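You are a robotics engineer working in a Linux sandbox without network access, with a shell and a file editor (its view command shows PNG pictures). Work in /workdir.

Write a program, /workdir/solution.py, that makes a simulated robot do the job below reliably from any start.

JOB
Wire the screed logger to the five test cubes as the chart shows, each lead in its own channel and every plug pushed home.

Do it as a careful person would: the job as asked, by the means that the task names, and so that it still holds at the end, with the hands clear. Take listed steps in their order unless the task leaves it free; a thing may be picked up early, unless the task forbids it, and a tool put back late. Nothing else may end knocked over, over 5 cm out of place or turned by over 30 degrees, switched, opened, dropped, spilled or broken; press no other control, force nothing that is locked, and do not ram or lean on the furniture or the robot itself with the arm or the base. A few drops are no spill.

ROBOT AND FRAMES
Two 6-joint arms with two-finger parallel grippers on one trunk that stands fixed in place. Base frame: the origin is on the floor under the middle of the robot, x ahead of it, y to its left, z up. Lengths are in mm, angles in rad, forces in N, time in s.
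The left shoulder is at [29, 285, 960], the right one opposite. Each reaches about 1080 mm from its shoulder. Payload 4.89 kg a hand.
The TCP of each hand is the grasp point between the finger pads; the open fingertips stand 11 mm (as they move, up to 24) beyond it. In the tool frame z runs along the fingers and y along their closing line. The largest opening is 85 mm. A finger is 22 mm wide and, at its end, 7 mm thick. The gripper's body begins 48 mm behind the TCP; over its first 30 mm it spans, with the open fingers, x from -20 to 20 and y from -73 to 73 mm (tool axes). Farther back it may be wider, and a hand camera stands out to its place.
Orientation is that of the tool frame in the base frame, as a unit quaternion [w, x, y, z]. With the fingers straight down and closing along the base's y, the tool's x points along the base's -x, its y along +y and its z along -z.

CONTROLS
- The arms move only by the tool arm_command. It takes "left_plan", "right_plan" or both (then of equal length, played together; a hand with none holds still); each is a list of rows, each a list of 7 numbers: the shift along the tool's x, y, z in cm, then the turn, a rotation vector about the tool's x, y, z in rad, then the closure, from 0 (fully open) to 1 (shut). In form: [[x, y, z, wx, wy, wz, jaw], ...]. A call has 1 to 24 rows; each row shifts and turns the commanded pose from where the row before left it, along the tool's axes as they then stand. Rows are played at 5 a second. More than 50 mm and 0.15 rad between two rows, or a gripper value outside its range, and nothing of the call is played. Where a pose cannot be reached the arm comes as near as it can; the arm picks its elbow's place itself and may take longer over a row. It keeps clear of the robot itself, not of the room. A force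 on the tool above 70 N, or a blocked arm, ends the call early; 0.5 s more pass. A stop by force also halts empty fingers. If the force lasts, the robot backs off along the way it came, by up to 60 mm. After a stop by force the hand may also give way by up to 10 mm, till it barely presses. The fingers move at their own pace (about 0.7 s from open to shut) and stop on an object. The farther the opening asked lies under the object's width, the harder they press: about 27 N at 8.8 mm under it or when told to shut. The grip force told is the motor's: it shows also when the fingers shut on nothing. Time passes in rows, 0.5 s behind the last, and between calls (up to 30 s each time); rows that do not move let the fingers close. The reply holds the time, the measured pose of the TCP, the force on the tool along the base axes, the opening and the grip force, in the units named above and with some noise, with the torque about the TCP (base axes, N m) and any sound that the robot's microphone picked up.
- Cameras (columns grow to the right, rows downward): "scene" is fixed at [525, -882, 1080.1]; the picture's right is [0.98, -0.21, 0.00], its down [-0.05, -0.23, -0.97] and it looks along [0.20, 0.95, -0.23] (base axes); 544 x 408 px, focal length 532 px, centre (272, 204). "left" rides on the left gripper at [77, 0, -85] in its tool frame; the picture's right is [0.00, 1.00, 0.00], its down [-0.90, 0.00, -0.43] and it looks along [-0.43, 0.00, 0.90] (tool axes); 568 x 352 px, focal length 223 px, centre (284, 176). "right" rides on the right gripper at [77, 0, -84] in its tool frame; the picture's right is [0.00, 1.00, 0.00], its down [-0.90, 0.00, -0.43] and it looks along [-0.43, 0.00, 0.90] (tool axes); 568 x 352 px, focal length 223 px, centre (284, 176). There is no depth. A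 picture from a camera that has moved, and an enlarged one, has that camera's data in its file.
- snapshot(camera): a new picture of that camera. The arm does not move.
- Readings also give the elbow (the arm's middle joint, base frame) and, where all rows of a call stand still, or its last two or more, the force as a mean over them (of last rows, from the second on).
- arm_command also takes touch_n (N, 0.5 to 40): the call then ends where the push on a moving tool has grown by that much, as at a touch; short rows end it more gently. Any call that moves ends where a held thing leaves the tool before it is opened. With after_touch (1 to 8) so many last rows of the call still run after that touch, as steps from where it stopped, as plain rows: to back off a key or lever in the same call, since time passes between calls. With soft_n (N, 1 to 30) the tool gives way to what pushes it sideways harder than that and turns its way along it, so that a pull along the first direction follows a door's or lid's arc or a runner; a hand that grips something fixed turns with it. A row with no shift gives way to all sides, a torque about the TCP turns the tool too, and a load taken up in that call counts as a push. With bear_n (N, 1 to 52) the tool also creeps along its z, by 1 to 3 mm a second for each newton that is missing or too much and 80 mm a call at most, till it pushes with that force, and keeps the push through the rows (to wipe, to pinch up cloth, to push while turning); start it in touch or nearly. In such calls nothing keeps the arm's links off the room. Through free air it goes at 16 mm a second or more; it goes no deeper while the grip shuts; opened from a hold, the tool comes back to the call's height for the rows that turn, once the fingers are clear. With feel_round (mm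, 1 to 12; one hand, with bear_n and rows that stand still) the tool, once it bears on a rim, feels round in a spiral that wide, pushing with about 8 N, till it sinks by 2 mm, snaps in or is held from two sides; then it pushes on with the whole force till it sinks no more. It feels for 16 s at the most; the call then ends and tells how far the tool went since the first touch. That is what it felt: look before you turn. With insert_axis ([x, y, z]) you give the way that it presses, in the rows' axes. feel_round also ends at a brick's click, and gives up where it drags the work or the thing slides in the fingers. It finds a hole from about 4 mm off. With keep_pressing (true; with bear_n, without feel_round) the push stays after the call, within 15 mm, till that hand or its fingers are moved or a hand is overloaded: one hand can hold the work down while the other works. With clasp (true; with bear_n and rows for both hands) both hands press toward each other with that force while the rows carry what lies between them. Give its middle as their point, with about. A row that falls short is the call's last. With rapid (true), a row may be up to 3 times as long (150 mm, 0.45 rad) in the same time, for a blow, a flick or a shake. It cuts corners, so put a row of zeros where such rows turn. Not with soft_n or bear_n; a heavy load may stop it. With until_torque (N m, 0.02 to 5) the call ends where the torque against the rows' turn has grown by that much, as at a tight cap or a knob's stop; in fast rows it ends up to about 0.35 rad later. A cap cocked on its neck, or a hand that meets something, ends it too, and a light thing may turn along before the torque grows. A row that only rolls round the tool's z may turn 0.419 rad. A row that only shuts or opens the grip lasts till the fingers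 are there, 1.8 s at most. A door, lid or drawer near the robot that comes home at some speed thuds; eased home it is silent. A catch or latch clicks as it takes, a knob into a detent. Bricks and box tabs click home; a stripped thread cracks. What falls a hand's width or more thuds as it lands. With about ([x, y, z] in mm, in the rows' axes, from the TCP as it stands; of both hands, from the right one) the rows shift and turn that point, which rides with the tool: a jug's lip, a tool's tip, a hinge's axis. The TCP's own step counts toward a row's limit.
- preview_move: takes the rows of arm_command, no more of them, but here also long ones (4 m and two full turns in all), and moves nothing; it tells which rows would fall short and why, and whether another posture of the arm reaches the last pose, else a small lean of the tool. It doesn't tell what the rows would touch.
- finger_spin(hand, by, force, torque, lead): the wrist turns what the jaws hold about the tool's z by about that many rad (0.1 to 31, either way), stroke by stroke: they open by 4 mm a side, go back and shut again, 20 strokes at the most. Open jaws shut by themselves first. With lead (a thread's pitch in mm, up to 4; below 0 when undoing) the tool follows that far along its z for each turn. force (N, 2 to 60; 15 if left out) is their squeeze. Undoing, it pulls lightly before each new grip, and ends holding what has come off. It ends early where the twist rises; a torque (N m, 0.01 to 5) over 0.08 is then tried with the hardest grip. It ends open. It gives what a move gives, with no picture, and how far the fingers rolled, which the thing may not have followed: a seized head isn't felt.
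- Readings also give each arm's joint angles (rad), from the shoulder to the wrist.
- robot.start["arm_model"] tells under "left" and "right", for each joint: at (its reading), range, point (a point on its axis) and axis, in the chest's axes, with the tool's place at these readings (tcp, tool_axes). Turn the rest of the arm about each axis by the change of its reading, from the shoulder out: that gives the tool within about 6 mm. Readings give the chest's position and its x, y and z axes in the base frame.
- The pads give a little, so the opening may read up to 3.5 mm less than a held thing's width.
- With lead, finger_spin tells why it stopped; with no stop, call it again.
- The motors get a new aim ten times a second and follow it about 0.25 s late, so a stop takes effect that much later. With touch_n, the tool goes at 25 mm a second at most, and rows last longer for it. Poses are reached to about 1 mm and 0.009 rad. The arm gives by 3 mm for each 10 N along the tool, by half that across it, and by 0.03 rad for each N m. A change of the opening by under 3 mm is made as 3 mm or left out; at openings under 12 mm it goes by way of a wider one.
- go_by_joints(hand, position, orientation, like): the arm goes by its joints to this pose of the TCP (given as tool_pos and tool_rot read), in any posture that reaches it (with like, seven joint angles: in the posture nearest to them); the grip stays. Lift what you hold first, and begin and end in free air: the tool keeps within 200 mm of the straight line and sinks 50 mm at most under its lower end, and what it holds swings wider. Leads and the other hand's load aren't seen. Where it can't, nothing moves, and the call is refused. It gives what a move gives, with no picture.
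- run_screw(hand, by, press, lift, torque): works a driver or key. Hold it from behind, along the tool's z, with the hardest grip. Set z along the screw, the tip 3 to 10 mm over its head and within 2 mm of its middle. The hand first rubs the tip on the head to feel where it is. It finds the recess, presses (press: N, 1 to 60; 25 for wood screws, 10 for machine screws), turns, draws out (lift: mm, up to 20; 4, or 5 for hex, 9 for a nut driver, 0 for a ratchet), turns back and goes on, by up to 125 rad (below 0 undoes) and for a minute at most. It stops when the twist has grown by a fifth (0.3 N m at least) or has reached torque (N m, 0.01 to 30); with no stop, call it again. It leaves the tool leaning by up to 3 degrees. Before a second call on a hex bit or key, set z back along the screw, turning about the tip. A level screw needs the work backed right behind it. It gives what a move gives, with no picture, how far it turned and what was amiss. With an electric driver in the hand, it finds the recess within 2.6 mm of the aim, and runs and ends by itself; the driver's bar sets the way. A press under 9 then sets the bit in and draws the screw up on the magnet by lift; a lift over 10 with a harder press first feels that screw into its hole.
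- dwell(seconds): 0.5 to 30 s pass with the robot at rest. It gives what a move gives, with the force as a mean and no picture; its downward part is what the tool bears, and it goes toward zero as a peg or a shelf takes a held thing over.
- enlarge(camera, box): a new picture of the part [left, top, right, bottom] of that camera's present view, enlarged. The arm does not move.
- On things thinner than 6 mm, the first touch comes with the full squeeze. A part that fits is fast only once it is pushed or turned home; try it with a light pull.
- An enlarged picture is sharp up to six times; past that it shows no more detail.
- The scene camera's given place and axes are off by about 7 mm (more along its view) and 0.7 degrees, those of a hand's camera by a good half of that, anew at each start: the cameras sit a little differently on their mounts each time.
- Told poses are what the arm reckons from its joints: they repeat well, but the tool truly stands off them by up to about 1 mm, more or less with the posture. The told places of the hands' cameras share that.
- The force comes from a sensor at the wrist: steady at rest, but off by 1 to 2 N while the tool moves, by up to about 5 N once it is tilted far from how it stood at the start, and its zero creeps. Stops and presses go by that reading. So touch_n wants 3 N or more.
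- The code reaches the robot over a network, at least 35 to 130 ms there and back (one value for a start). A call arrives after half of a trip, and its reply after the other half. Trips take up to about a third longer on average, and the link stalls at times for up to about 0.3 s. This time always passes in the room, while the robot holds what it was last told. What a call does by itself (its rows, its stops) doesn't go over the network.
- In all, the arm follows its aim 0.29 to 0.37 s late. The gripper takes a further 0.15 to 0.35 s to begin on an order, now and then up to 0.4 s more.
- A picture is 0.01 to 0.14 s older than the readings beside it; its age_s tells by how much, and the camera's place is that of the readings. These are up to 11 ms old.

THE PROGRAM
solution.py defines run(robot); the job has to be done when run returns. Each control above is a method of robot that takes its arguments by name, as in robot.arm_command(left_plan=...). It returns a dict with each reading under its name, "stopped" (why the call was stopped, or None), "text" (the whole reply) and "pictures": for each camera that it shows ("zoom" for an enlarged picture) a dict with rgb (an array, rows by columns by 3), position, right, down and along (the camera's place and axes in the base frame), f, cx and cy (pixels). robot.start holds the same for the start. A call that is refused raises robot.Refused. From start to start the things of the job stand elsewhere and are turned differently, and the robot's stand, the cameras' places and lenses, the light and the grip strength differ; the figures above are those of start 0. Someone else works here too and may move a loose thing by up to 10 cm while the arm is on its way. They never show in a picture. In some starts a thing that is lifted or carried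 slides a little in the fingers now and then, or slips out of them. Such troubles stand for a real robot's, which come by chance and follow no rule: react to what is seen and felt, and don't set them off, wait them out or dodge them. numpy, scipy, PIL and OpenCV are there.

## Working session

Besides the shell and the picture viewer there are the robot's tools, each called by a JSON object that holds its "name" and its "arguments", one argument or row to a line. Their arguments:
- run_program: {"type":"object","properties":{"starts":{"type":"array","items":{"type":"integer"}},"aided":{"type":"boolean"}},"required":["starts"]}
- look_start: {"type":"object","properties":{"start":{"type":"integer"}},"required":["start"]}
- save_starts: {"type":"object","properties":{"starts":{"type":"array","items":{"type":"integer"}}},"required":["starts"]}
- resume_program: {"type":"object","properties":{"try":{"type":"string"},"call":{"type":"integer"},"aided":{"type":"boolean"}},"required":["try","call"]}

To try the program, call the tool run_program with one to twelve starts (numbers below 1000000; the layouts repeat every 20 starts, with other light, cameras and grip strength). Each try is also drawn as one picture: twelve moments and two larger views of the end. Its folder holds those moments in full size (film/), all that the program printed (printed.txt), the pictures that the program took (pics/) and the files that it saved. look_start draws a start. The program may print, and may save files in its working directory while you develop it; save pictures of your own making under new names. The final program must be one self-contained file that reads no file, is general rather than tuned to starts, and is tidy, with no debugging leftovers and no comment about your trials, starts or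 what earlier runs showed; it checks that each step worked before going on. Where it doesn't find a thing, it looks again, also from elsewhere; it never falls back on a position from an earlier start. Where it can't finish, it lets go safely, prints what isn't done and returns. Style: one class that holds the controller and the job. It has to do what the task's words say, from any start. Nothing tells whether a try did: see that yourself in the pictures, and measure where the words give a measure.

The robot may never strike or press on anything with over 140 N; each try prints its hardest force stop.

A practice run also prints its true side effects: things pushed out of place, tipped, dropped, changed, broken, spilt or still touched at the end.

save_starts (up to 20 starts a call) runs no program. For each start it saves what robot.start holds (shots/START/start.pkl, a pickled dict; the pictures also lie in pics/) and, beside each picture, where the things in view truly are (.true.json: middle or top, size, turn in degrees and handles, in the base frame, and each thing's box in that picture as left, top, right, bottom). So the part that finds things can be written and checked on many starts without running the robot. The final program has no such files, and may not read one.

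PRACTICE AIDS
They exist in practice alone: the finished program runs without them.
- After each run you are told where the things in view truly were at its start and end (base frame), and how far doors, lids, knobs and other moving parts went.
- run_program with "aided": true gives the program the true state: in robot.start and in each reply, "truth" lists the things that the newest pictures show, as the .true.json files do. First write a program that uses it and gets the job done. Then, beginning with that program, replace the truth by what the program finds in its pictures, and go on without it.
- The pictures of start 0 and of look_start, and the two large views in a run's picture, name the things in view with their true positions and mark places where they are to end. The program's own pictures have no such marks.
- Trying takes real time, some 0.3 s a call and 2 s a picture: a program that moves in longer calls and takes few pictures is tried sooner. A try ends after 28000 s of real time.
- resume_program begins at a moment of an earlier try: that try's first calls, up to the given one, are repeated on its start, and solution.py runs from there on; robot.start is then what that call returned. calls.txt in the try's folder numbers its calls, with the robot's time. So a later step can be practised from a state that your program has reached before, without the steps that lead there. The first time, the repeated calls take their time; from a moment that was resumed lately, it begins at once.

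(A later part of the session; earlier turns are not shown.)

```bash
cd /workdir && cat src/c_plug.py src/d_cord.py
```

```text
# ---------------------------------------------------------------- plugs

def level(place, yaw=0.0):
    """The pose of a level plug. A pose is x, y, z, yaw, pitch and a girth, which allows for the
    barrel's facets."""
    return np.r_[place[:3], yaw, 0.0, 1.0]


def plug_points(pose, points):
    """Base-frame places of a plug's own points."""
    return pose[:3] + np.multiply(points, [1, pose[5], pose[5]]) @ frame(*pose[3:5]).T


def shades(view, bench):
    """Maps of a view, from 0 to 1: for each lead's colour, for all but that one, and "dark"."""
    if view.shades is None:
        rgb = blur(balanced(view), 0.7)
        low, high = rgb.min(axis=-1), rgb.max(axis=-1)
        glare = np.clip((high - 190) / 30, 0, 1)
        maps = {colour: np.clip((1.25 + 2.5 * glare) * (tint(rgb, colour) - 0.1), 0, 1) for colour in COLOURS[:4]}
        shrink = max(1, round(3 * view.f / max(view.place[2] - bench, 80)))
        ground = cv2.medianBlur(np.clip(high[::shrink, ::shrink], 0, 255).astype(np.uint8), 21)
        ground = cv2.resize(ground.astype(np.float32), low.shape[::-1]) + 1
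        rise = (low - ground) / np.clip(np.minimum(0.7 * ground, 252 - ground), 15, None)
        maps["white"] = np.clip((rise - 0.15) / 0.25, 0, 1) * np.clip((low / (high + 1) - 0.65) / 0.1, 0, 1)
        maps["dark"] = np.clip((0.7 - high / ground) / 0.25, 0, 1)
        for colour in COLOURS:
            maps["not " + colour] = np.max([maps[other] for other in COLOURS if other != colour], axis=0)
        view.shades = maps
    return view.shades


def plug_likeness(view, bench, colour, poses):
    """How much a view looks like a plug at each of many poses, up to about 1. Allows for the
    parts that other leads may hide."""
    maps, axes = shades(view, bench), np.swapaxes(frame(poses[:, 3]), 1, 2)

    def sample(shade, along, across):
        return pick(maps[shade], project(view, poses[:, None, :3] + lattice(along, across, [0.0]) @ axes))

    def bare(shade, along, across):
        """For each point, how far it has neither the shade nor another lead over it."""
        return np.clip(1 - sample(shade, along, across) - 0.7 * sample("not " + colour, along, across), 0, 1)

    along, across = span(-11, 12, 4.6), [-4.2, 0, 4.2]
    barrel = np.minimum(1 - 1.5 * bare(colour, along, across).mean(axis=1), 1.6 * sample(colour, along, across).mean(axis=1))
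    boot = 1 - bare("dark", [-22, -19.5, -17], [-1.5, 1.5]).mean(axis=1)
    flanks = sample(colour, [-12, -4, 4, 12], [-10, 10]).mean(axis=1) + sample(colour, [19, 24], [-4, 4]).mean(axis=1) / 2
    cord = sample(colour, [-29, -32], [0]).mean(axis=1)
    return np.maximum(barrel, 0) * (0.6 + 0.3 * boot + 0.1 * cord) - 0.4 * flanks


def find_plugs(view, bench, colour, wanted):
    """Plugs of a colour that lie on the bench where wanted(place) holds, the likeliest first."""
    maps, height = shades(view, bench), bench + PLUG_RADIUS
    scale = view.f / (view.place[2] - height)
    found = []
    for pixel in local_maxima(blur(maps[colour], 3.5 * scale), int(12 * scale) | 1, 0.38)[:30]:
        place = at_height(view, pixel, height)
        if not wanted(place):
            continue
        yaw = 0.0
        for shifts, turns in ((span(-10, 10, 2.5), span(-180, 168, 12)), (span(-2, 2, 1), span(-12, 12, 3))):
            tries = lattice(shifts, shifts, [0.0], np.radians(turns)) + [*place, yaw]
            scores = plug_likeness(view, bench, colour, tries) - 0.1 * np.maximum(-np.cos(tries[:, 3]), 0)
            place, yaw = tries[scores.argmax(), :3], wrap(tries[scores.argmax(), 3])
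        if scores.max() > 0.35:
            found.append(SimpleNamespace(colour=colour, pose=level(place, yaw), score=float(scores.max())))
    return distinct_plugs(found)


def distinct_plugs(plugs):
    """The plugs, the likeliest first, without those that share a barrel or a boot with a likelier one."""
    kept = []
    for plug in sorted(plugs, key=lambda plug: -plug.score):
        parts = [plug_points(other.pose, [[0, 0, 0], [-20, 0, 0]]) for other in [plug] + kept]
        if all(np.all(np.linalg.norm(parts[0] - other, axis=1) > [12, 9]) for other in parts[1:]):
            kept.append(plug)
    return kept


def grip_pose(pose, tilt, back=0.0, grip=BARREL_GRIP):
    """The tool's pose for gripping a plug, or one that is drawn back from it along the fingers."""
    axes = hand_axes(pose[3], tilt + pose[4])
    depth = (PLUG_RADIUS - 0.7 - FINGER_HALF_WIDTH * np.sin(tilt)) / np.cos(tilt)
    return plug_points(pose, [grip.station, grip.aside, 0]) + (depth - FINGER_REACH - back) * axes[:, 2], axes


def plug_outline(view, pose):
    """Points on the visible outlines of the barrel and the boot, in the plug's own axes, with
    their outward normals in the picture and a flag for those of the boot."""
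    axes, angles = frame(*pose[3:5]), np.linspace(0, 2 * np.pi, 36, endpoint=False)
    parts = []
    for profile in (BARREL, BOOT):
        corners = np.concatenate([np.c_[np.full(36, along), radius * np.cos(angles), radius * np.sin(angles)]
                                  for along, radius in profile])
        pixels = project(view, pose[:3] + corners @ axes.T)
        hull = cv2.convexHull(pixels.astype(np.float32), returnPoints=False).ravel()
        edges = pixels[np.roll(hull, -1)] - pixels[hull]
        normals = unit(edges[:, ::-1] * [1, -1])
        normals *= np.sign(np.sum(normals * (pixels[hull] - pixels.mean(axis=0))))
        run = np.r_[0, np.cumsum(np.linalg.norm(edges, axis=1))]
        marks = np.arange(0, run[-1], 0.7 / pixel_size(view, pose[:3]))
        edge = np.searchsorted(run, marks, side="right") - 1
        share = ((marks - run[edge]) / (run[edge + 1] - run[edge]))[:, None]
        points = corners[hull][edge] * (1 - share) + corners[np.roll(hull, -1)][edge] * share
        parts.append((points, normals[edge], pixels[hull], normals))
    from_behind = (view.place - pose[:3]) @ axes[:, 0] < BARREL[0][0]
    near, far = (1, 0) if from_behind else (0, 1)
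    pixels = project(view, pose[:3] + parts[far][0] @ axes.T)
    outside = np.einsum("nmk,mk->nm", pixels[:, None] - parts[near][2], parts[near][3]).max(axis=1)
    shown = [np.ones(len(part[0]), bool) for part in parts]
    shown[far] = outside * pixel_size(view, pose[:3]) > 0.7
    shown[1] &= parts[1][0][:, 0] > BOOT[0][0] + 0.5
    points, normals = (np.concatenate([part[k][keep] for part, keep in zip(parts, shown)]) for k in (0, 1))
    return points, normals, np.arange(len(points)) >= shown[0].sum()


def plug_edges(view, colour, pose, reach, gripped):
    """Where the picture has the edges of a plug's outline, up to reach mm from the pose's.
    The sides of a gripped barrel are left out, as the pads mirror them."""
    points, normals, of_boot = plug_outline(view, pose)
    size = pixel_size(view, pose[:3])
    pixels = project(view, plug_points(pose, points))
    keep = in_picture(view, pixels, 3)
    if gripped:
        keep &= (points[:, 0] < BARREL[1][0] + 0.2) | (points[:, 0] > BARREL[2][0] - 0.2)
    points, normals, of_boot, pixels = points[keep], normals[keep], of_boot[keep], pixels[keep]
    if view.smooth is None:
        view.smooth = blur(balanced(view), 0.8)
    steps = np.arange(-np.ceil(reach / size) - 2, np.ceil(reach / size) + 3)
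    lines = pixels[:, None] + steps[:, None] * normals[:, None]
    rgb = np.mean([pick(view.smooth, lines + aside * normals[:, None, ::-1] * [1, -1])
                   for aside in (-1.5, 0, 1.5)], axis=0)
    inner, outer = rgb[:, :-2], rgb[:, 2:]
    light = np.maximum(inner, outer).max(axis=(1, 2))[:, None] + 30
    if colour == "white":
        fall = np.abs(inner - outer).max(axis=-1) * np.where(inner.min(axis=-1) > outer.min(axis=-1), 1, 0.4)
    else:
        hue = {"red": (1, -0.5, -0.5), "yellow": (0.5, 0.5, -1), "blue": (-0.7, -0.3, 1), "green": (-0.4, 1, -0.6)}
        fall = np.maximum(inner @ hue[colour], -0.05 * light) - np.maximum(outer @ hue[colour], -0.05 * light)
    strength = np.where(of_boot[:, None], outer.max(axis=-1) - inner.max(axis=-1), fall) / light
    best = np.argmax(strength * np.exp(-0.5 * (steps[1:-1] * size / reach) ** 2), axis=1)
    offsets = np.array([np.clip(peak(row, k) - k, -1, 1) + steps[k + 1] for row, k in zip(strength, best)])
    clear = strength[np.arange(len(best)), best] > 0.025
    return points, normals, pixels + offsets.reshape(-1, 1) * normals, clear


def fit_plug(views, colour, start, prior, spread, reaches=(2.5, 1.8, 1.2, 0.8, 0.5), gripped=False):
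    """Fit a plug's pose to its edges in views. Gives the pose and the share of the outline met."""
    pose, nudges = np.array(start, float), np.diag([0.01, 0.01, 0.01, 1e-3, 1e-3, 1e-3])
    for reach in reaches:
        edges = [plug_edges(view, colour, pose, reach, gripped) for view in views]
        clear = np.concatenate([edge[3] for edge in edges])
        if clear.sum() < 20:
            return pose, 0.0

        def misses(trial):
            return np.concatenate([np.sum((project(view, plug_points(trial, points)) - pixels) * normals, axis=1)
                                   * pixel_size(view, pose[:3])
                                   for view, (points, normals, pixels, _) in zip(views, edges)])

        for _ in range(3):
            miss = misses(pose)
            slopes = np.stack([(misses(pose + nudge) - miss) / nudge.sum() for nudge in nudges], axis=1)
            weights = clear / (1 + (miss / (0.3 * reach)) ** 2) / 0.3 ** 2
            pose = pose - np.linalg.solve(slopes.T @ (slopes * weights[:, None]) + np.diag(1 / np.square(spread)),
                                          slopes.T @ (weights * miss) + (pose - prior) / np.square(spread))
    return pose, float(np.mean(clear & (np.abs(misses(pose)) < 0.25)))


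# ---------------------------------------------------------------- room for the fingers

def obstacles(view, bench, face, plug, others, along, across):
    """A map, in a plug's own axes, of what lies around it or on it: cords count 1, firmer things more."""
    points = plug_points(level(plug.pose, plug.pose[3]), lattice(along, across, [0.0]))
    points = points.reshape(len(along), len(across), 3)
    maps, pixels = shades(view, bench), project(view, points)
    aside = np.abs(across) - 2.5 * pixel_size(view, plug.pose[:3])
    body = aside < np.interp(along, [-26, -25, -17, -16, 16, 17, 31, 32], [-9, 3, 4.5, 7.3, 7.3, 3, 3, -9])[:, None]
    own_cord = aside < np.interp(along, [-60, -25, -24], [9, 3, -9])[:, None]
    shown = {colour: pick(maps[colour], pixels) for colour in COLOURS}
    shown["white"] *= ~body
    shown[plug.colour] *= ~(body | own_cord)
    things = np.clip(3 * np.max(list(shown.values()), axis=0) - 1.2, 0, 1)
    barrels = cv2.morphologyEx(things, cv2.MORPH_OPEN, cv2.getStructuringElement(cv2.MORPH_ELLIPSE, (19, 19)))
    weights = things * (1 + 2 * body) + 3 * barrels + 10 * (points[..., 0] > face - 3)
    for other in others:
        ahead, left, _ = np.moveaxis((points - other.pose[:3]) @ frame(other.pose[3]), -1, 0)
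        weights = np.maximum(weights, 2 * (np.hypot(ahead - np.clip(ahead, BOOT[0][0], PIN_END - 2), left) < 3))
    return blur(weights.astype(np.float32), 1.5)


def best_grip(view, bench, face, plug, others, snags):
    """The grip on a plug that leaves the fingers most room, and has not failed before."""
    along, across = span(-50, 45, 0.5), span(-24, 24, 0.5)
    weights, grips = obstacles(view, bench, face, plug, others, along, across), []
    gaps = np.array([1.3, 2.3, 3.5])
    for station, radius, handicap in GRIP_STATIONS:
        profile = weights[np.abs(along - station) < FINGER_HALF_WIDTH + 1].mean(axis=0)
        outward = np.array([across, -across])[:, None]
        swept = (outward >= 0) & (outward < radius + gaps[:, None] + FINGER_THICKNESS + 0.5)
        crowds = swept @ profile / 16 + 0.01 * (gaps.max() - gaps)
        left, right = gaps[crowds.argmin(axis=1)]
        centre = plug_points(plug.pose, [station, 0, 0])
        cost = handicap + crowds.min(axis=1).sum() + 0.3 * sum(np.linalg.norm(centre - snag) < 6 for snag in snags)
        grips.append(SimpleNamespace(station=station, aside=(left - right) / 2, width=2 * radius, centre=centre,
                                     opening=max(2 * radius + left + right, 12.0), firm=handicap < 0.1, cost=cost))
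    return min(grips, key=lambda grip: grip.cost)


def clutter(view, bench, pose, colour):
    """The share of the bench around a pose that the leads of other colours take up."""
    points = plug_points(pose, lattice(span(-25, 25, 2), span(-20, 20, 2), [-2.0]))
    return float(pick(shades(view, bench)["not " + colour], project(view, points)).mean())


def cord_shape(one, other):
    """About where a slack cord lies between two plugs that point ahead."""
    gap = other[1] - one[1]
    reach, splay = max(200 - 0.4 * abs(gap), 60), np.clip(1.5 * (205 - abs(gap)), 0, 135) * np.sign(gap)
    ends = np.array([one[:2], other[:2]])
    first, last = ends + [BOOT[0][0], 0]
    t = np.linspace(0, 1, 60)[:, None]
    curve = ((1 - t) ** 3 * first + 3 * (1 - t) ** 2 * t * (first - [reach, splay])
             + 3 * (1 - t) * t ** 2 * (last - [reach, -splay]) + t ** 3 * last)
    return np.r_[curve, ends]


def cover(cord, pose, reach=31.0):
    """How likely a cord of that shape is to lie in the way of a grip on a plug, from 0 to 1."""
    barrel = plug_points(pose, [[-10, 0, 0], [0, 0, 0], [10, 0, 0]])[:, None, :2]
    return float(np.clip((reach - np.linalg.norm(barrel - cord, axis=-1).min()) / 18, 0, 1))
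```

```bash
cd /workdir && sed -n 1,345p src/e_job.py
```

```text
# ---------------------------------------------------------------- the job

class Wiring:
    """Moves the arms, looks through their cameras and wires the logger. A step that does not
    work raises RuntimeError, and the job then goes on from a new look at the bench."""

    def __init__(self, robot):
        self.robot = robot
        self.readings = robot.start
        self.openings = dict.fromkeys(SIDE, WIDEST)
        self.camera_errors = {hand: np.zeros(6) for hand in SIDE}
        self.cameras = {}
        for hand in SIDE:
            view, (place, axes) = self.view_of(hand, robot.start["pictures"][hand]), self.pose(hand)
            view.told_place, view.told_axes = (view.told_place - place) @ axes, axes.T @ view.told_axes
            self.cameras[hand] = view
        self.aims = {hand: self.pose(hand)[0] for hand in SIDE}
        self.held = None
        self.sounds = ""
        self.cubes, self.channels, self.sockets = [], [], []
        self.face = self.bench = self.pattern = None
        self.views, self.snags = [], []
        self.blind_rounds = 0

    # ------------------------------------------------------------ moving

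    def pose(self, hand):
        w, x, y, z = self.readings[f"{hand}_tool_rot"]
        return np.array(self.readings[f"{hand}_tool_pos"], float), Rotation.from_quat([x, y, z, w]).as_matrix()

    def rows(self, hand, poses, step, turn=0.12):
        """Rows that lead the tool along straight lines through the poses."""
        rows, place, axes = [], self.aims[hand], self.pose(hand)[1]
        for goal, goal_axes in poses:
            twist = Rotation.from_matrix(axes.T @ goal_axes).as_rotvec()
            count = int(max(np.linalg.norm(goal - place) / step, np.linalg.norm(twist) / turn)) + 1
            for done in range(count):
                shift = (goal - place) @ axes @ Rotation.from_rotvec(twist * done / count).as_matrix()
                rows.append([*(shift / count / 10).tolist(), *(twist / count).tolist(), self.closure(hand)])
            place, axes = goal, goal_axes
        return rows

    def closure(self, hand):
        return float(1 - self.openings[hand] / WIDEST)

    def play(self, hand, rows, **limits):
        """Play the rows; tells whether a touch ended them."""
        for first in range(0, len(rows), 24):
            self.readings = self.robot.arm_command(**{f"{hand}_plan": rows[first:first + 24]}, **limits)
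            self.sounds += " ".join(line for line in self.readings["text"].splitlines() if line.startswith("heard"))
            stop = self.readings["stopped"]
            if stop:
                self.aims[hand] = self.pose(hand)[0]
            if stop and limits and "as much as was asked" in stop:
                return True
            if stop:
                raise RuntimeError(f"the {hand} hand was stopped ({stop})")
        return False

    def move(self, hand, *poses, step=40, **limits):
        """Go through the poses and come to rest; tells whether a touch ended the move. The arm
        stops a little off its aim each time, so the aim is kept apart from the measured place."""
        if self.play(hand, self.rows(hand, poses, step) + [[0.0] * 6 + [self.closure(hand)]], **limits):
            return True
        miss = self.pose(hand)[0] - poses[-1][0]
        self.aims[hand] = poses[-1][0] + miss * (0.4 if np.linalg.norm(miss) < 2.5 else 1.0)
        return False

    def shift(self, hand, by, step, **limits):
        return self.move(hand, (self.aims[hand] + by, self.pose(hand)[1]), step=step, **limits)

    def travel(self, hand, place, axes):
        """Go to a pose by a way that leads over everything on the bench."""
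        (start, start_axes), poses = self.pose(hand), []
        floor = self.bench + TRAVEL_HEIGHT
        if start[2] < floor:
            poses.append((start + start_axes[:, 2] * (floor - start[2]) / start_axes[2, 2], start_axes))
        if place[2] < floor:
            poses.append((place + axes[:, 2] * (floor - place[2]) / axes[2, 2], axes))
        self.move(hand, *poses, (place, axes))

    def park(self, hand):
        place = np.array([560.0, 420.0 * SIDE[hand], 1020.0])
        if np.linalg.norm(self.pose(hand)[0] - place) > 30:
            self.travel(hand, place, hand_axes(0.0, 0.2))

    def take_turn(self, hand):
        """Make room for a hand by parking the other one."""
        for other in SIDE.keys() - {hand}:
            self.park(other)
        return hand

    def set_opening(self, hand, opening):
        self.openings[hand] = opening
        self.play(hand, [[0.0] * 6 + [self.closure(hand)]] * 2)
        return self.readings[f"{hand}_opening"]

    def reaches(self, hand, *poses):
        rows = self.rows(hand, poses, np.inf, np.inf)
        return "would fall short" not in self.robot.preview_move(**{f"{hand}_plan": rows})["text"]

    # ------------------------------------------------------------ looking

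    def view_of(self, hand, picture):
        axes = np.stack([picture[key] for key in ("right", "down", "along")], axis=1)
        view = SimpleNamespace(hand=hand, rgb=np.asarray(picture["rgb"], np.float32), f=picture["f"],
                               centre=np.array([picture["cx"], picture["cy"]]) - 0.5, shades=None, smooth=None,
                               told_place=np.array(picture["position"], float),
                               told_axes=Rotation.from_matrix(axes).as_matrix())
        mount(view, self.camera_errors[hand])
        return view

    def look(self, hand, points=None, margin=0.0):
        """A new picture; with points, one that is enlarged to them and a margin in mm."""
        if points is None:
            return self.view_of(hand, self.robot.snapshot(camera=hand)["pictures"][hand])
        camera, (place, axes) = SimpleNamespace(**vars(self.cameras[hand])), self.pose(hand)
        camera.told_place, camera.told_axes = place + axes @ camera.told_place, axes @ camera.told_axes
        mount(camera, self.camera_errors[hand])
        points = np.reshape(points, (-1, 3))
        pixels, size = project(camera, points), np.array(camera.rgb.shape[1::-1])
        extent = np.ptp(pixels, axis=0) + 2 * margin / pixel_size(camera, points.mean(axis=0))
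        half = size * np.clip(np.max(extent / size), 1 / 6, 1) / 2
        middle = np.clip((pixels.min(axis=0) + pixels.max(axis=0)) / 2, half, size - half)
        box = np.round(np.r_[middle - half, middle + half]).astype(int).tolist()
        return self.view_of(hand, self.robot.enlarge(camera=hand, box=box)["pictures"]["zoom"])

    def aim_camera(self, hand, place, axes):
        """Bring the camera to a place, with the tool's axes as given and the fingers out of the way."""
        self.travel(self.take_turn(hand), place - axes @ CAMERA_PLACE, axes)
        self.set_opening(hand, WIDEST)

    @staticmethod
    def hand_near(place):
        return "left" if place[1] > 0 else "right"

    # ------------------------------------------------------------ getting to know the bench

    def find_sockets(self):
        """Rough places of the cubes' sockets and then the channels, each from left to right."""
        for ahead, aside, height in ((620, 230, 1020), (560, 180, 1060), (660, 300, 1040), (520, 260, 980)):
            views = []
            for hand, side in SIDE.items():
                self.move(hand, (np.array([ahead, side * aside, height], float), hand_axes(0.0, 0.52)))
                views.append(self.look(hand))
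            collars = pair_collars(*views)
            if len(collars) != 5:
                continue
            matches = [match_socket(view, np.median(collars, axis=0), 0.0, "channels", (300, 15), 1.0)
                       for view in views]
            if min(score for _, score in matches) > 0.5:
                middle = cross_rays([(view, point) for view, (point, _) in zip(views, matches)])
                return np.r_[collars, middle + np.outer(np.arange(2, -3, -1), [0, CHANNEL_PITCH, 0])], views
        raise RuntimeError("the sockets were not found")

    def calibrate(self):
        """Look at the sockets from many sides, to learn their places and how the cameras sit."""
        points, views = self.find_sockets()
        self.bench = np.median(points[:, 2]) - SOCKET_HEIGHT
        middle = points[7]
        for hand, side in SIDE.items():
            self.take_turn(hand)
            aside = np.clip(side * middle[1] + 90, 40, 200)
            for back, out, up, yaw, tilt, roll in CALIBRATION_VIEWS:
                place = np.array([middle[0] - back, side * (aside + out), middle[2] + up])
                self.travel(hand, place, hand_axes(side * yaw, tilt, roll))
                self.set_opening(hand, WIDEST)
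                views.append(self.look(hand))
        for search in (14, 4):
            sights = []
            for view, (index, point) in itertools.product(views, enumerate(points)):
                found, score = match_socket(view, point, 0.0, "collar" if index < 5 else "disc", search)
                if score > 0.8:
                    sights.append((view, index, project(view, found)))
            self.camera_errors, points, misfit = adjust_cameras(sights, points)
            for view in views:
                mount(view, self.camera_errors[view.hand])
        if misfit > 1.5 or len(sights) < 40:
            raise RuntimeError("the views of the sockets do not agree")
        self.face, self.bench = np.median(points[:, 0]), np.median(points[:, 2]) - SOCKET_HEIGHT
        sockets = [SimpleNamespace(kind="cube" if index < 5 else "channel", place=point, yaw=0.0, colour=None, label=None,
                                   partner=None, plug=None, state="empty", gap=0.0, doubted=False, shifts=0, setbacks=0)
                   for index, point in enumerate(points)]
        self.cubes, self.channels, self.pattern = sockets[:5], sockets[5:], None

    def inspect_cube(self, cube):
        """Measure a cube's place and turn, and read its label."""
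        hand = self.hand_near(cube.place)
        for offset, margin in (([-170, 0, 170], 48), ([-190, 30, 170], 70), ([-240, -30, 240], 150)):
            self.aim_camera(hand, cube.place + offset, hand_axes(0.0, 0.38))
            view = self.look(hand, cube.place, margin)
            point, score = match_socket(view, cube.place, cube.yaw, "collar", margin - 25)
            if score < 0.7:
                continue
            place = at_height(view, project(view, point), cube.place[2])
            yaw = face_yaw(view, place)
            label = read_label(view, place, yaw)
            if label and (cube.label is None or label[0] @ cube.label[0] > 0.6):
                cube.place, cube.yaw, cube.label = place, yaw, label
                return
        raise RuntimeError("a cube was not found")

    def inspect_logger(self, middle):
        """Learn the logger's lettering, or measure by it where the logger has got to."""
        hand = self.hand_near(middle.place)
        for offset, margin in (([-170, 0, 190], 70), ([-240, 30, 260], 150)):
            self.aim_camera(hand, middle.place + offset, hand_axes(0.0, 0.38))
            view = self.look(hand, middle.place + 20 * UP, margin)
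            if self.pattern is None:
                self.pattern = lettering(view, middle.place, middle.yaw)
                return
            place, yaw, score = find_lettering(view, self.pattern, middle.place)
            if score > 0.6:
                for index, channel in enumerate(self.channels):
                    channel.place, channel.yaw = place + (2 - index) * CHANNEL_PITCH * frame(yaw)[:, 1], yaw
                return
        raise RuntimeError("the logger was not found")

    def settle(self, socket):
        """See where a socket's cube, or the logger, stands and slide it back against the batten if
        it is off it, so that it stays put under the push of a plug."""
        socket.doubted = False
        if socket.kind == "cube":
            middle, inspect, askew = socket, self.inspect_cube, 0.035
        else:
            middle, inspect, askew = self.channels[2], self.inspect_logger, 0.015
        inspect(middle)
        hand, axes = self.hand_near(middle.place), hand_axes(0.0, 0.45)
        for _ in range(3):
            if abs(middle.yaw) < askew and middle.place[0] > self.face - 2:
                return
            start = middle.place - axes @ [-FINGER_HALF_WIDTH, 0, FINGER_REACH] - [16, 0, 2]
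            self.openings[self.take_turn(hand)] = 31.0
            self.travel(hand, start + 40 * UP, axes)
            if self.move(hand, (start, axes), touch_n=5):
                raise RuntimeError(f"something is in the way before a {socket.kind}")
            self.shift(hand, [self.face + 20 - middle.place[0], 0, 0], 2, touch_n=16)
            self.shift(hand, [-12, 0, 0], 10)
            inspect(middle)

    def learn_chart(self):
        """Read the chart and give each socket the colour of its lead."""
        logger = self.channels[2].place
        hand = self.hand_near(logger)
        for offset in ([-130, 0, 420], [-170, 90, 360], [-170, -90, 360], [-260, 0, 480]):
            self.aim_camera(hand, logger + offset, hand_axes(0.0, 0.8))
            view = self.look(hand)
            bars = chart_bars(view)
            if bars is None:
                continue
            ends = np.array(list(bars.values()))
            pixels = np.concatenate([ends[:, 0], ends[:, 0] + 2.15 * (ends[:, 1] - ends[:, 0])])
            chart = read_chart(self.look(hand, view.place + 400 * ray(view, pixels), 50))
            order = chart and match_words([name for _, name in chart], [cube.label for cube in self.cubes])
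            if order:
                for channel, (colour, _), index in zip(self.channels, chart, order):
                    cube = self.cubes[index]
                    channel.colour, channel.partner, cube.colour, cube.partner = colour, cube, colour, channel
                self.sockets = self.cubes + self.channels
                return
        raise RuntimeError("the chart could not be read")

    # ------------------------------------------------------------ taking stock

    def look_over_bench(self, attempt):
        """Views from above of the strip of bench before the sockets; each attempt has its own."""
        sides = [socket.place[1] for socket in self.sockets]
        low, high = min(sides) - 140, max(sides) + 140
        self.views = []
        for hand, side in SIDE.items():
            middle = (low + high) / 2 + side * (high - low) / 4
            wider = 60 * min(attempt, 2)
            strip = lattice([self.face - 245 - wider, self.face], middle + np.array([-215 - wider, 215 + wider]),
                            [self.bench])
            camera = np.array([self.face - 125, middle + (0, 45, -45)[attempt % 3], self.bench + 335 + wider])
            self.aim_camera(hand, camera, hand_axes(0.0, -0.12))
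            self.views.append(self.look(hand, strip))
            self.park(hand)

    def view_over(self, place):
        return min(self.views, key=lambda view: abs(view.place[1] - place[1]))

    @staticmethod
    def seat(socket, gap=0.0):
        """The pose of a plug in a socket, with a gap between its barrel and the face."""
        return level(socket.place - (BARREL_END + gap) * frame(socket.yaw)[:, 0], socket.yaw)

    def check_socket(self, socket, view):
        """Whether the socket's plug is "home" or stands "proud", or the socket is "empty"."""
        home = self.seat(socket)
        fits = [fit_plug([view], socket.colour, self.seat(socket, gap), home, [20, 2, 0.2, 0.05, 0.02, 0.01],
                         (2.5, 2.0, 1.5)) for gap in (0, 4, 8, 12)]
        pose, met = max(fits, key=lambda fit: fit[1])
        if plug_likeness(view, self.bench, socket.colour, pose[None])[0] < max(0.25, 0.95 - met):
            return "empty"
        socket.gap = (home - pose)[:3] @ frame(socket.yaw)[:, 0]
        return "home" if socket.gap < 2.5 else "proud"

    def check_sockets(self):
        """Look closely at each socket that the views do not show as it is thought to be."""
        for socket in self.sockets:
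            if self.check_socket(socket, self.view_over(socket.place)) != socket.state:
                self.settle(socket)
                hand = self.hand_near(socket.place)
                self.aim_camera(hand, socket.place + [-110, 0, 190], hand_axes(0.0, 0.2))
                socket.state = self.check_socket(socket, self.look(hand, socket.place - [22, 0, 0], 38))

    def find_loose_plugs(self):
        """Give each empty socket the plug on the bench that is meant for it, so that no lead crosses itself."""
        for channel in self.channels:
            ends = sorted((channel, channel.partner), key=lambda socket: socket.place[1])
            free = [socket for socket in ends if socket.state == "empty"]
            taken = [self.seat(socket)[:3] for socket in ends if socket.state != "empty"]
            found = []
            for view in self.views if free else ():
                images = [at_height(view, project(view, place), self.bench + PLUG_RADIUS) for place in taken]
                found += find_plugs(view, self.bench, channel.colour, lambda place: place[0] < self.face - 8
                                    and all(np.linalg.norm(place - image) > 24 for image in images))
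            for plug in found:
                plug.score -= 0.04 * self.snags_at(plug.pose)
            plugs = sorted(distinct_plugs(found)[:len(free)], key=lambda plug: plug.pose[1])
            if len(plugs) < len(free):
                free.sort(key=lambda socket: sum(abs(socket.place[1] - plug.pose[1]) for plug in plugs))
            channel.plug = channel.partner.plug = None
            for socket, plug in zip(free, plugs):
                socket.plug = plug

    def snags_at(self, pose):
        """How often a plug could not be found or got hold of near a pose."""
        return sum(np.linalg.norm(place - pose[:3]) < 15 for place in self.snags)

    def grip_for(self, plug, view):
        others = [socket.plug for socket in self.sockets if socket.plug and socket.plug is not plug]
        return best_grip(view, self.bench, self.face, plug, others, self.snags)

    # ------------------------------------------------------------ choosing the next move

    def lead_end(self, socket):
        """Where the plug for a socket is now."""
        return socket.plug.pose if socket.plug else self.seat(socket)

    def other_loose(self, socket):
        """The sockets of the other leads whose plugs lie on the bench."""
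        return [other for other in self.sockets if other.plug and other.colour != socket.colour]
```

```bash
cd /workdir && sed -n 346,700p src/e_job.py
```

```text
    def spread(self, socket, pose):
        """How far apart a lead's ends are with the socket's plug at a pose; below 0 they cross."""
        return (pose[1] - self.lead_end(socket.partner)[1]) * np.sign(socket.place[1] - socket.partner.place[1])

    def cord_with(self, socket, pose):
        return cord_shape(pose, self.lead_end(socket.partner))

    def move_cost(self, socket):
        """How awkward it is to fill a socket next: for its own plug and for those that its cord will pass."""
        plug, seat = socket.plug, self.seat(socket)
        sides = plug.pose[1], seat[1], self.lead_end(socket.partner)[1]
        cost = 8 * self.grip_for(plug, self.view_over(plug.pose)).cost + 2 * (1 - plug.score)
        for other in self.other_loose(socket):
            cost += 2 * cover(self.cord_with(socket, seat), other.plug.pose)
            cost += (min(sides) < other.plug.pose[1] < max(sides)) * (1.5 if other.partner.plug else 0.4)
        if socket.partner.plug:
            cost += 0.3 + 12 * (self.spread(socket, seat) < LEAST_SPREAD)
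        return cost + socket.setbacks + abs(seat[1] - plug.pose[1]) / 500

    def spot_cost(self, socket, pose):
        """How bad a pose is for a socket's plug to wait in, given the cords there are and will be."""
        cost = 20 * clutter(self.view_over(pose), self.bench, pose, socket.colour) + self.snags_at(pose)
        for channel in self.channels:
            ends = channel, channel.partner
            if channel.colour != socket.colour:
                cost += 0.7 * cover(cord_shape(*map(self.seat, ends)), pose)
                cost += 3 * any(not end.plug for end in ends) * cover(cord_shape(*map(self.lead_end, ends)), pose)
        for other in self.other_loose(socket):
            cost += 1.5 * cover(self.cord_with(socket, pose), other.plug.pose)
            cost += 3 * cover(pose[None, :2], other.plug.pose, 48)
        spread = self.spread(socket, pose)
        cost += max(LEAST_SPREAD - spread, 0) / 4 + max(spread - 200, 0) / 20
        return cost + np.linalg.norm(pose[:2] - socket.plug.pose[:2]) / 150

    def best_spot(self, socket, cord=None):
        """Where a socket's plug should wait, clear of a coming cord, with the cost of that spot."""
        places = lattice(self.face - np.array([70, 85, 100, 125]), socket.plug.pose[1] + span(-132, 132, 6),
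                         [self.bench + PLUG_RADIUS])
        sides = [other.place[1] for other in self.sockets]
        spots = [level(place) for place in places if min(sides) - 140 < place[1] < max(sides) + 110]
        costs = [self.spot_cost(socket, spot) + (0 if cord is None else 5 * cover(cord, spot)) for spot in spots]
        return spots[np.argmin(costs)], min(costs)

    def next_move(self):
        """A socket whose plug is to be moved, and the spot to which it must give way, if it must."""
        socket = min((socket for socket in self.sockets if socket.plug), key=self.move_cost)
        cord = self.cord_with(socket, self.seat(socket))
        for other in self.other_loose(socket):
            if other.shifts < 2 and cover(cord, other.plug.pose) > 0.7:
                spot, cost = self.best_spot(other, cord)
                if cost < 3.0:
                    return other, spot
        return socket, None

    def choose_hand(self, start, goal):
        """Park both hands, and choose one, with its tilt, that reaches grips at both poses."""
        for hand in SIDE:
            self.park(hand)
        hands = sorted(SIDE, key=lambda hand: -SIDE[hand] * (start[1] + 2 * goal[1]))
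        for tilt, hand in itertools.product(GRIP_TILTS, hands):
            if self.reaches(hand, *(grip_pose(pose, tilt, back) for pose in (start, goal) for back in (45, 0))):
                return hand, tilt
        raise RuntimeError("no hand reaches far enough")

    # ------------------------------------------------------------ handling a plug

    def measure_plug(self, hand, plug, tilt):
        """Measure a plug in close-ups from straight above and from behind, which leave the hand over
        it. Gives the grip to take."""
        axes = grip_pose(plug.pose, tilt)[1]
        self.aim_camera(hand, plug.pose[:3] - 200 * axes[:, 2], axes)
        above = self.look(hand, plug.pose[:3], 54)
        found = find_plugs(above, self.bench, plug.colour, lambda place: np.linalg.norm(place - plug.pose[:3]) < 25)
        if not found:
            raise RuntimeError(f"the {plug.colour} plug is not where it was seen")
        pose = min(found, key=lambda other: np.linalg.norm(other.pose - plug.pose) / 50 - other.score).pose
        plug.pose, _ = fit_plug([above], plug.colour, pose, pose, [20, 20, 2, 0.5, 0.05, 0.03])
        grip = self.grip_for(plug, above)
        self.openings[hand] = BARREL_GRIP.opening
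        self.travel(hand, *grip_pose(plug.pose, tilt, 70))
        behind = self.look(hand, plug.pose[:3], 30)
        fits = []
        for rise in (0, 3, 6, 10):
            place = at_height(above, project(above, plug.pose[:3]), self.bench + PLUG_RADIUS + rise)
            fits.append(fit_plug([above, behind], plug.colour, np.r_[place, plug.pose[3:]], plug.pose,
                                 [20, 20, 5, 0.5, 0.1, 0.03]))
        pose, met = max(fits, key=lambda fit: fit[1])
        if met > 0.45:
            plug.pose = pose
        elif not self.snags_at(plug.pose):
            raise RuntimeError(f"the {plug.colour} plug cannot be made out")
        return grip

    def take_hold(self, hand, pose, tilt, grip):
        """Lower the fingers on both sides of a plug, down to the bench, and shut them on it."""
        place, axes = grip_pose(pose, tilt, 0, grip)
        down = axes[:, 2]
        if grip.opening != self.openings[hand]:
            self.set_opening(hand, grip.opening + 10)
            self.openings[hand] = grip.opening
        if self.move(hand, (place - 45 * down, axes), (place - 18 * down, axes), step=10, touch_n=5):
            raise RuntimeError("the fingers met something on the way down")
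        self.move(hand, (place - 16 * down, axes))
        for force in (3.5, 8):
            touched = self.move(hand, (place + 2.5 * down, axes), step=1.5, touch_n=force)
            if (place - self.pose(hand)[0]) @ down < 4.8:
                break
        else:
            self.set_opening(hand, grip.opening + 16)
            self.shift(hand, -45 * down, 15)
            raise RuntimeError("the fingers came down on something, and have spread to push it aside")
        if touched:
            self.shift(hand, -0.8 * down, 1)
        least, most = (grip.width - 1.2, grip.width + 1.2) if grip.firm else (NOTHING_HELD, grip.width + 2.5)
        if not least < self.set_opening(hand, 0.0) < most:
            raise RuntimeError("the fingers did not close on the plug alone")
        place, axes = self.pose(hand)
        self.held = SimpleNamespace(hand=hand, offset=(pose[:3] - place) @ axes * [1, 0, 1],
                                    axis=unit(frame(*pose[3:5])[:, 0] @ axes * [1, 0, 1]))

    def pick_up(self, plug, goal):
        """Grip a plug with a hand that also reaches the goal, and back its pin out from under any cord.
        Tells whether the grip is firm."""
        grip = None
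        try:
            hand, tilt = self.choose_hand(plug.pose, goal)
            grip = self.measure_plug(hand, plug, tilt)
            self.take_hold(hand, plug.pose, tilt, grip)
            start = self.held_pose()
            raised = start[:3] + 6 * UP
            self.move(hand, self.holding(raised, start[3]), step=6, touch_n=12)
            if grip.station < 0:
                self.tow(self.holding(raised - 28 * frame(start[3])[:, 0], start[3]))
        except RuntimeError:
            self.snags.append(grip.centre if grip else plug.pose[:3])
            raise
        return grip.firm

    def held_pose(self):
        place, axes = self.pose(self.held.hand)
        return np.r_[place + axes @ self.held.offset, heading(axes @ self.held.axis), 1.0]

    def holding(self, place, yaw):
        """The tool's pose that has the held plug level at a place."""
        axes = frame(yaw) @ frame(*self.held_pose()[3:5]).T @ self.pose(self.held.hand)[1]
        return place - axes @ self.held.offset, axes

    def tow(self, *poses):
        """Move the held plug through tool poses, and give way if its cord pulls back."""
        hand = self.held.hand
        if self.move(hand, *poses, step=10, touch_n=TUG):
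            self.shift(hand, 15 * unit(np.add(self.readings[f"{hand}_ft_force"], 1e-3)) * [1, 1, 0], 5, touch_n=TUG)
            raise RuntimeError("the lead is caught")

    def carry(self, goal, yaw):
        """Take the held plug to a place. The longer the way, the higher its cord is lifted over the others."""
        start = self.held_pose()
        height = self.bench + CARRY_HEIGHT + min(0.15 * abs(goal[1] - start[1]), 35)
        first, last = (np.r_[min(place[0], self.face - PIN_END - 12), place[1], height] for place in (start, goal))
        self.tow(self.holding(first, start[3]), self.holding(last, yaw), self.holding(goal, yaw))

    def let_go(self, hand):
        self.held = None
        self.set_opening(hand, max(self.openings[hand], BARREL_GRIP.opening + 2))
        self.shift(hand, -45 * self.pose(hand)[1][:, 2], 15)

    def lay_down(self):
        """Put the held plug on the bench, clear of the sockets."""
        hand, pose = self.held.hand, self.held_pose()
        if self.readings[f"{hand}_opening"] > NOTHING_HELD:
            if pose[0] > self.face - 65:
                self.shift(hand, [self.face - 75 - pose[0], 0, 0], 5, touch_n=TUG)
            self.shift(hand, (self.bench + PLUG_RADIUS - 3 - pose[2]) * UP, 3, touch_n=3.5)
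        self.let_go(hand)

    # ------------------------------------------------------------ putting a plug in

    def sight_held(self, colour, other):
        """Look how the plug sits in the fingers; the view also takes in another point."""
        hand, prior = self.held.hand, self.held_pose()
        if abs(self.readings[f"{hand}_opening"] - 2 * PLUG_RADIUS) > 2:
            raise RuntimeError("the plug has left the fingers")
        ahead = frame(*prior[3:5])[:, 0]
        view = self.look(hand, [prior[:3] + BOOT[0][0] * ahead, other], 6)
        spread = [4, 2, 2, 0.02, 0.08, 0.02]
        pose, met = fit_plug([view], colour, prior, prior, spread, gripped=True)
        if met < 0.75:
            starts = [prior + np.r_[slide * ahead, 0, pitch, 0]
                      for slide, pitch in lattice(span(-12, 12, 4), span(-0.4, 0.4, 0.2))]
            fits = [fit_plug([view], colour, start, start, spread, gripped=True) for start in starts]
            pose, met = max([(pose, met + 0.03)] + fits, key=lambda fit: fit[1])
        if met < 0.45:
            raise RuntimeError("the plug cannot be made out in the fingers")
        place, axes = self.pose(hand)
        self.held.offset, self.held.axis = (pose[:3] - place) @ axes, frame(*pose[3:5])[:, 0] @ axes
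        return view

    def find_hole(self, socket):
        """Rest the pin on the face under the socket, where a picture shows the way from one to
        the other free of any error in depth. Gives the plug's place with the pin at the hole."""
        hand, ahead = self.held.hand, frame(socket.yaw)[:, 0]
        under = socket.place - PIN_END * ahead - FEEL_DROP * UP
        self.move(hand, self.holding(under - 7 * ahead, socket.yaw), step=4, touch_n=4)
        if not self.move(hand, self.holding(under + 8 * ahead, socket.yaw), step=0.8, touch_n=3):
            raise RuntimeError("the pin did not meet the face")
        view = self.sight_held(socket.colour, socket.place + 4 * UP)
        pose = self.held_pose()
        tip = plug_points(pose, [PIN_END, 0, 0])
        guess = socket.place + ahead * ((tip - socket.place) @ ahead)
        hole, score = match_socket(view, guess, socket.yaw, "rim", 6, 0.1)
        if score < 0.4:
            raise RuntimeError("the socket cannot be made out")
        return pose[:3] + hole - tip + RIM_HEIGHT * UP

    def enter(self, socket):
        """Bring the held plug's pin into its socket; gives the way that is left to go."""
        hand, ahead = self.held.hand, frame(socket.yaw)[:, 0]
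        self.carry(socket.place - (PIN_END + 14) * ahead - FEEL_DROP * UP, socket.yaw)
        self.sight_held(socket.colour, socket.place)
        for _ in range(3):
            mouth = self.find_hole(socket)
            self.shift(hand, -3 * ahead, 3)
            axes = self.pose(hand)[1]
            place = mouth - axes @ self.held.offset
            self.move(hand, (place - 2 * ahead, axes), step=4)
            self.move(hand, (place + 5.5 * ahead, axes), step=0.8, touch_n=10)
            if (self.pose(hand)[0] - place) @ ahead > 2.5:
                return PIN_END - BARREL_END - (self.aims[hand] - place) @ ahead
            self.shift(hand, -5 * ahead, 3)
        raise RuntimeError("the pin did not go in")

    def push_home(self, socket, way):
        """Push the held plug on until it snaps in. One that does not is drawn out again."""
        hand, ahead = self.held.hand, frame(socket.yaw)[:, 0]
        self.sounds = ""
        for length in (way + 1.5, 3, 2.5, 2.5):
            self.shift(hand, length * ahead, 1.5, touch_n=28)
            push = -np.dot(self.readings[f"{hand}_ft_force"], ahead)
            if "snap" in self.sounds or push > 28:
                break
        self.shift(hand, -PUSH_GIVE * push * ahead, 3)
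        if "snap" not in self.sounds and not self.shift(hand, -24 * ahead, 1.2, touch_n=3.5):
            socket.state = "empty"
            raise RuntimeError(f"the {socket.colour} plug did not snap in")
        socket.state, socket.doubted = "home", "snap" not in self.sounds
        self.let_go(hand)

    def move_plug(self, socket, spot):
        """Plug a socket's plug in. With a spot, or where no firm grip can be had, lay it there or
        somewhere else in the open."""
        firm = self.pick_up(socket.plug, self.seat(socket, -8) if spot is None else spot)
        if spot is None and firm:
            socket.doubted = True
            self.push_home(socket, self.enter(socket))
            return
        if spot is None:
            self.snags.append(socket.plug.pose[:3])
            spot, _ = self.best_spot(socket)
        socket.shifts += 1
        self.carry(spot[:3] + 12 * UP, spot[3])
        self.lay_down()

    def push_again(self, socket):
        """Take hold of a plug that stands proud and push it home."""
        pose = self.seat(socket, socket.gap)
        hand, tilt = self.choose_hand(pose, self.seat(socket, -8))
        self.openings[hand], socket.doubted = BARREL_GRIP.opening, True
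        self.travel(hand, *grip_pose(pose, tilt, 50))
        self.take_hold(hand, pose, tilt, BARREL_GRIP)
        self.push_home(socket, socket.gap)

    # ------------------------------------------------------------ the whole job

    def get_clear(self):
        """Let go safely of whatever is held and park both hands."""
        if self.held:
            self.lay_down()
        for hand in SIDE:
            if self.openings[hand] < BARREL_GRIP.opening:
                self.let_go(hand)
            if self.bench is not None:
                self.park(hand)
        return True

    def prepare(self):
        self.calibrate()
        for socket in self.cubes + self.channels[:1]:
            self.settle(socket)
        self.learn_chart()

    def work(self):
        """Take stock and make one move; tells whether the job is done."""
        if not self.sockets:
            self.prepare()
        for socket in self.sockets:
            if socket.doubted:
                self.settle(socket)
        self.look_over_bench(self.blind_rounds)
        self.check_sockets()
        if all(socket.state == "home" for socket in self.sockets):
            return True
        self.find_loose_plugs()
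        proud = [socket for socket in self.sockets if socket.state == "proud" and socket.setbacks < 6]
        if not proud and not any(socket.plug for socket in self.sockets):
            self.blind_rounds += 1
            raise RuntimeError("no loose plug was found")
        self.blind_rounds = 0
        socket, spot = (proud[0], None) if proud else self.next_move()
        try:
            if proud:
                self.push_again(socket)
            else:
                self.move_plug(socket, spot)
        except RuntimeError:
            socket.setbacks += 1
            raise
        return False

    def attempt(self, step):
        """Carry out a step and give its result, or None after a setback."""
        try:
            return step()
        except (RuntimeError, self.robot.Refused) as setback:
            self.report(f"Setback: {setback}.")
            return None

    @staticmethod
    def report(text):
        print(text)

    def run(self):
        for _ in range(MOST_ROUNDS):
            done = self.attempt(self.work)
            for _ in range(3):
                if self.attempt(self.get_clear) is not None:
                    break
            if done or self.blind_rounds > 5:
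                break
        if not self.sockets:
            self.report("Not done: no lead is plugged in, as the sockets or the chart could not be made out.")
        for socket in self.sockets:
            if socket.state != "home":
                self.report(f"Not done: the {socket.colour} lead is not home in its {socket.kind}.")


def run(robot):
    Wiring(robot).run()
```

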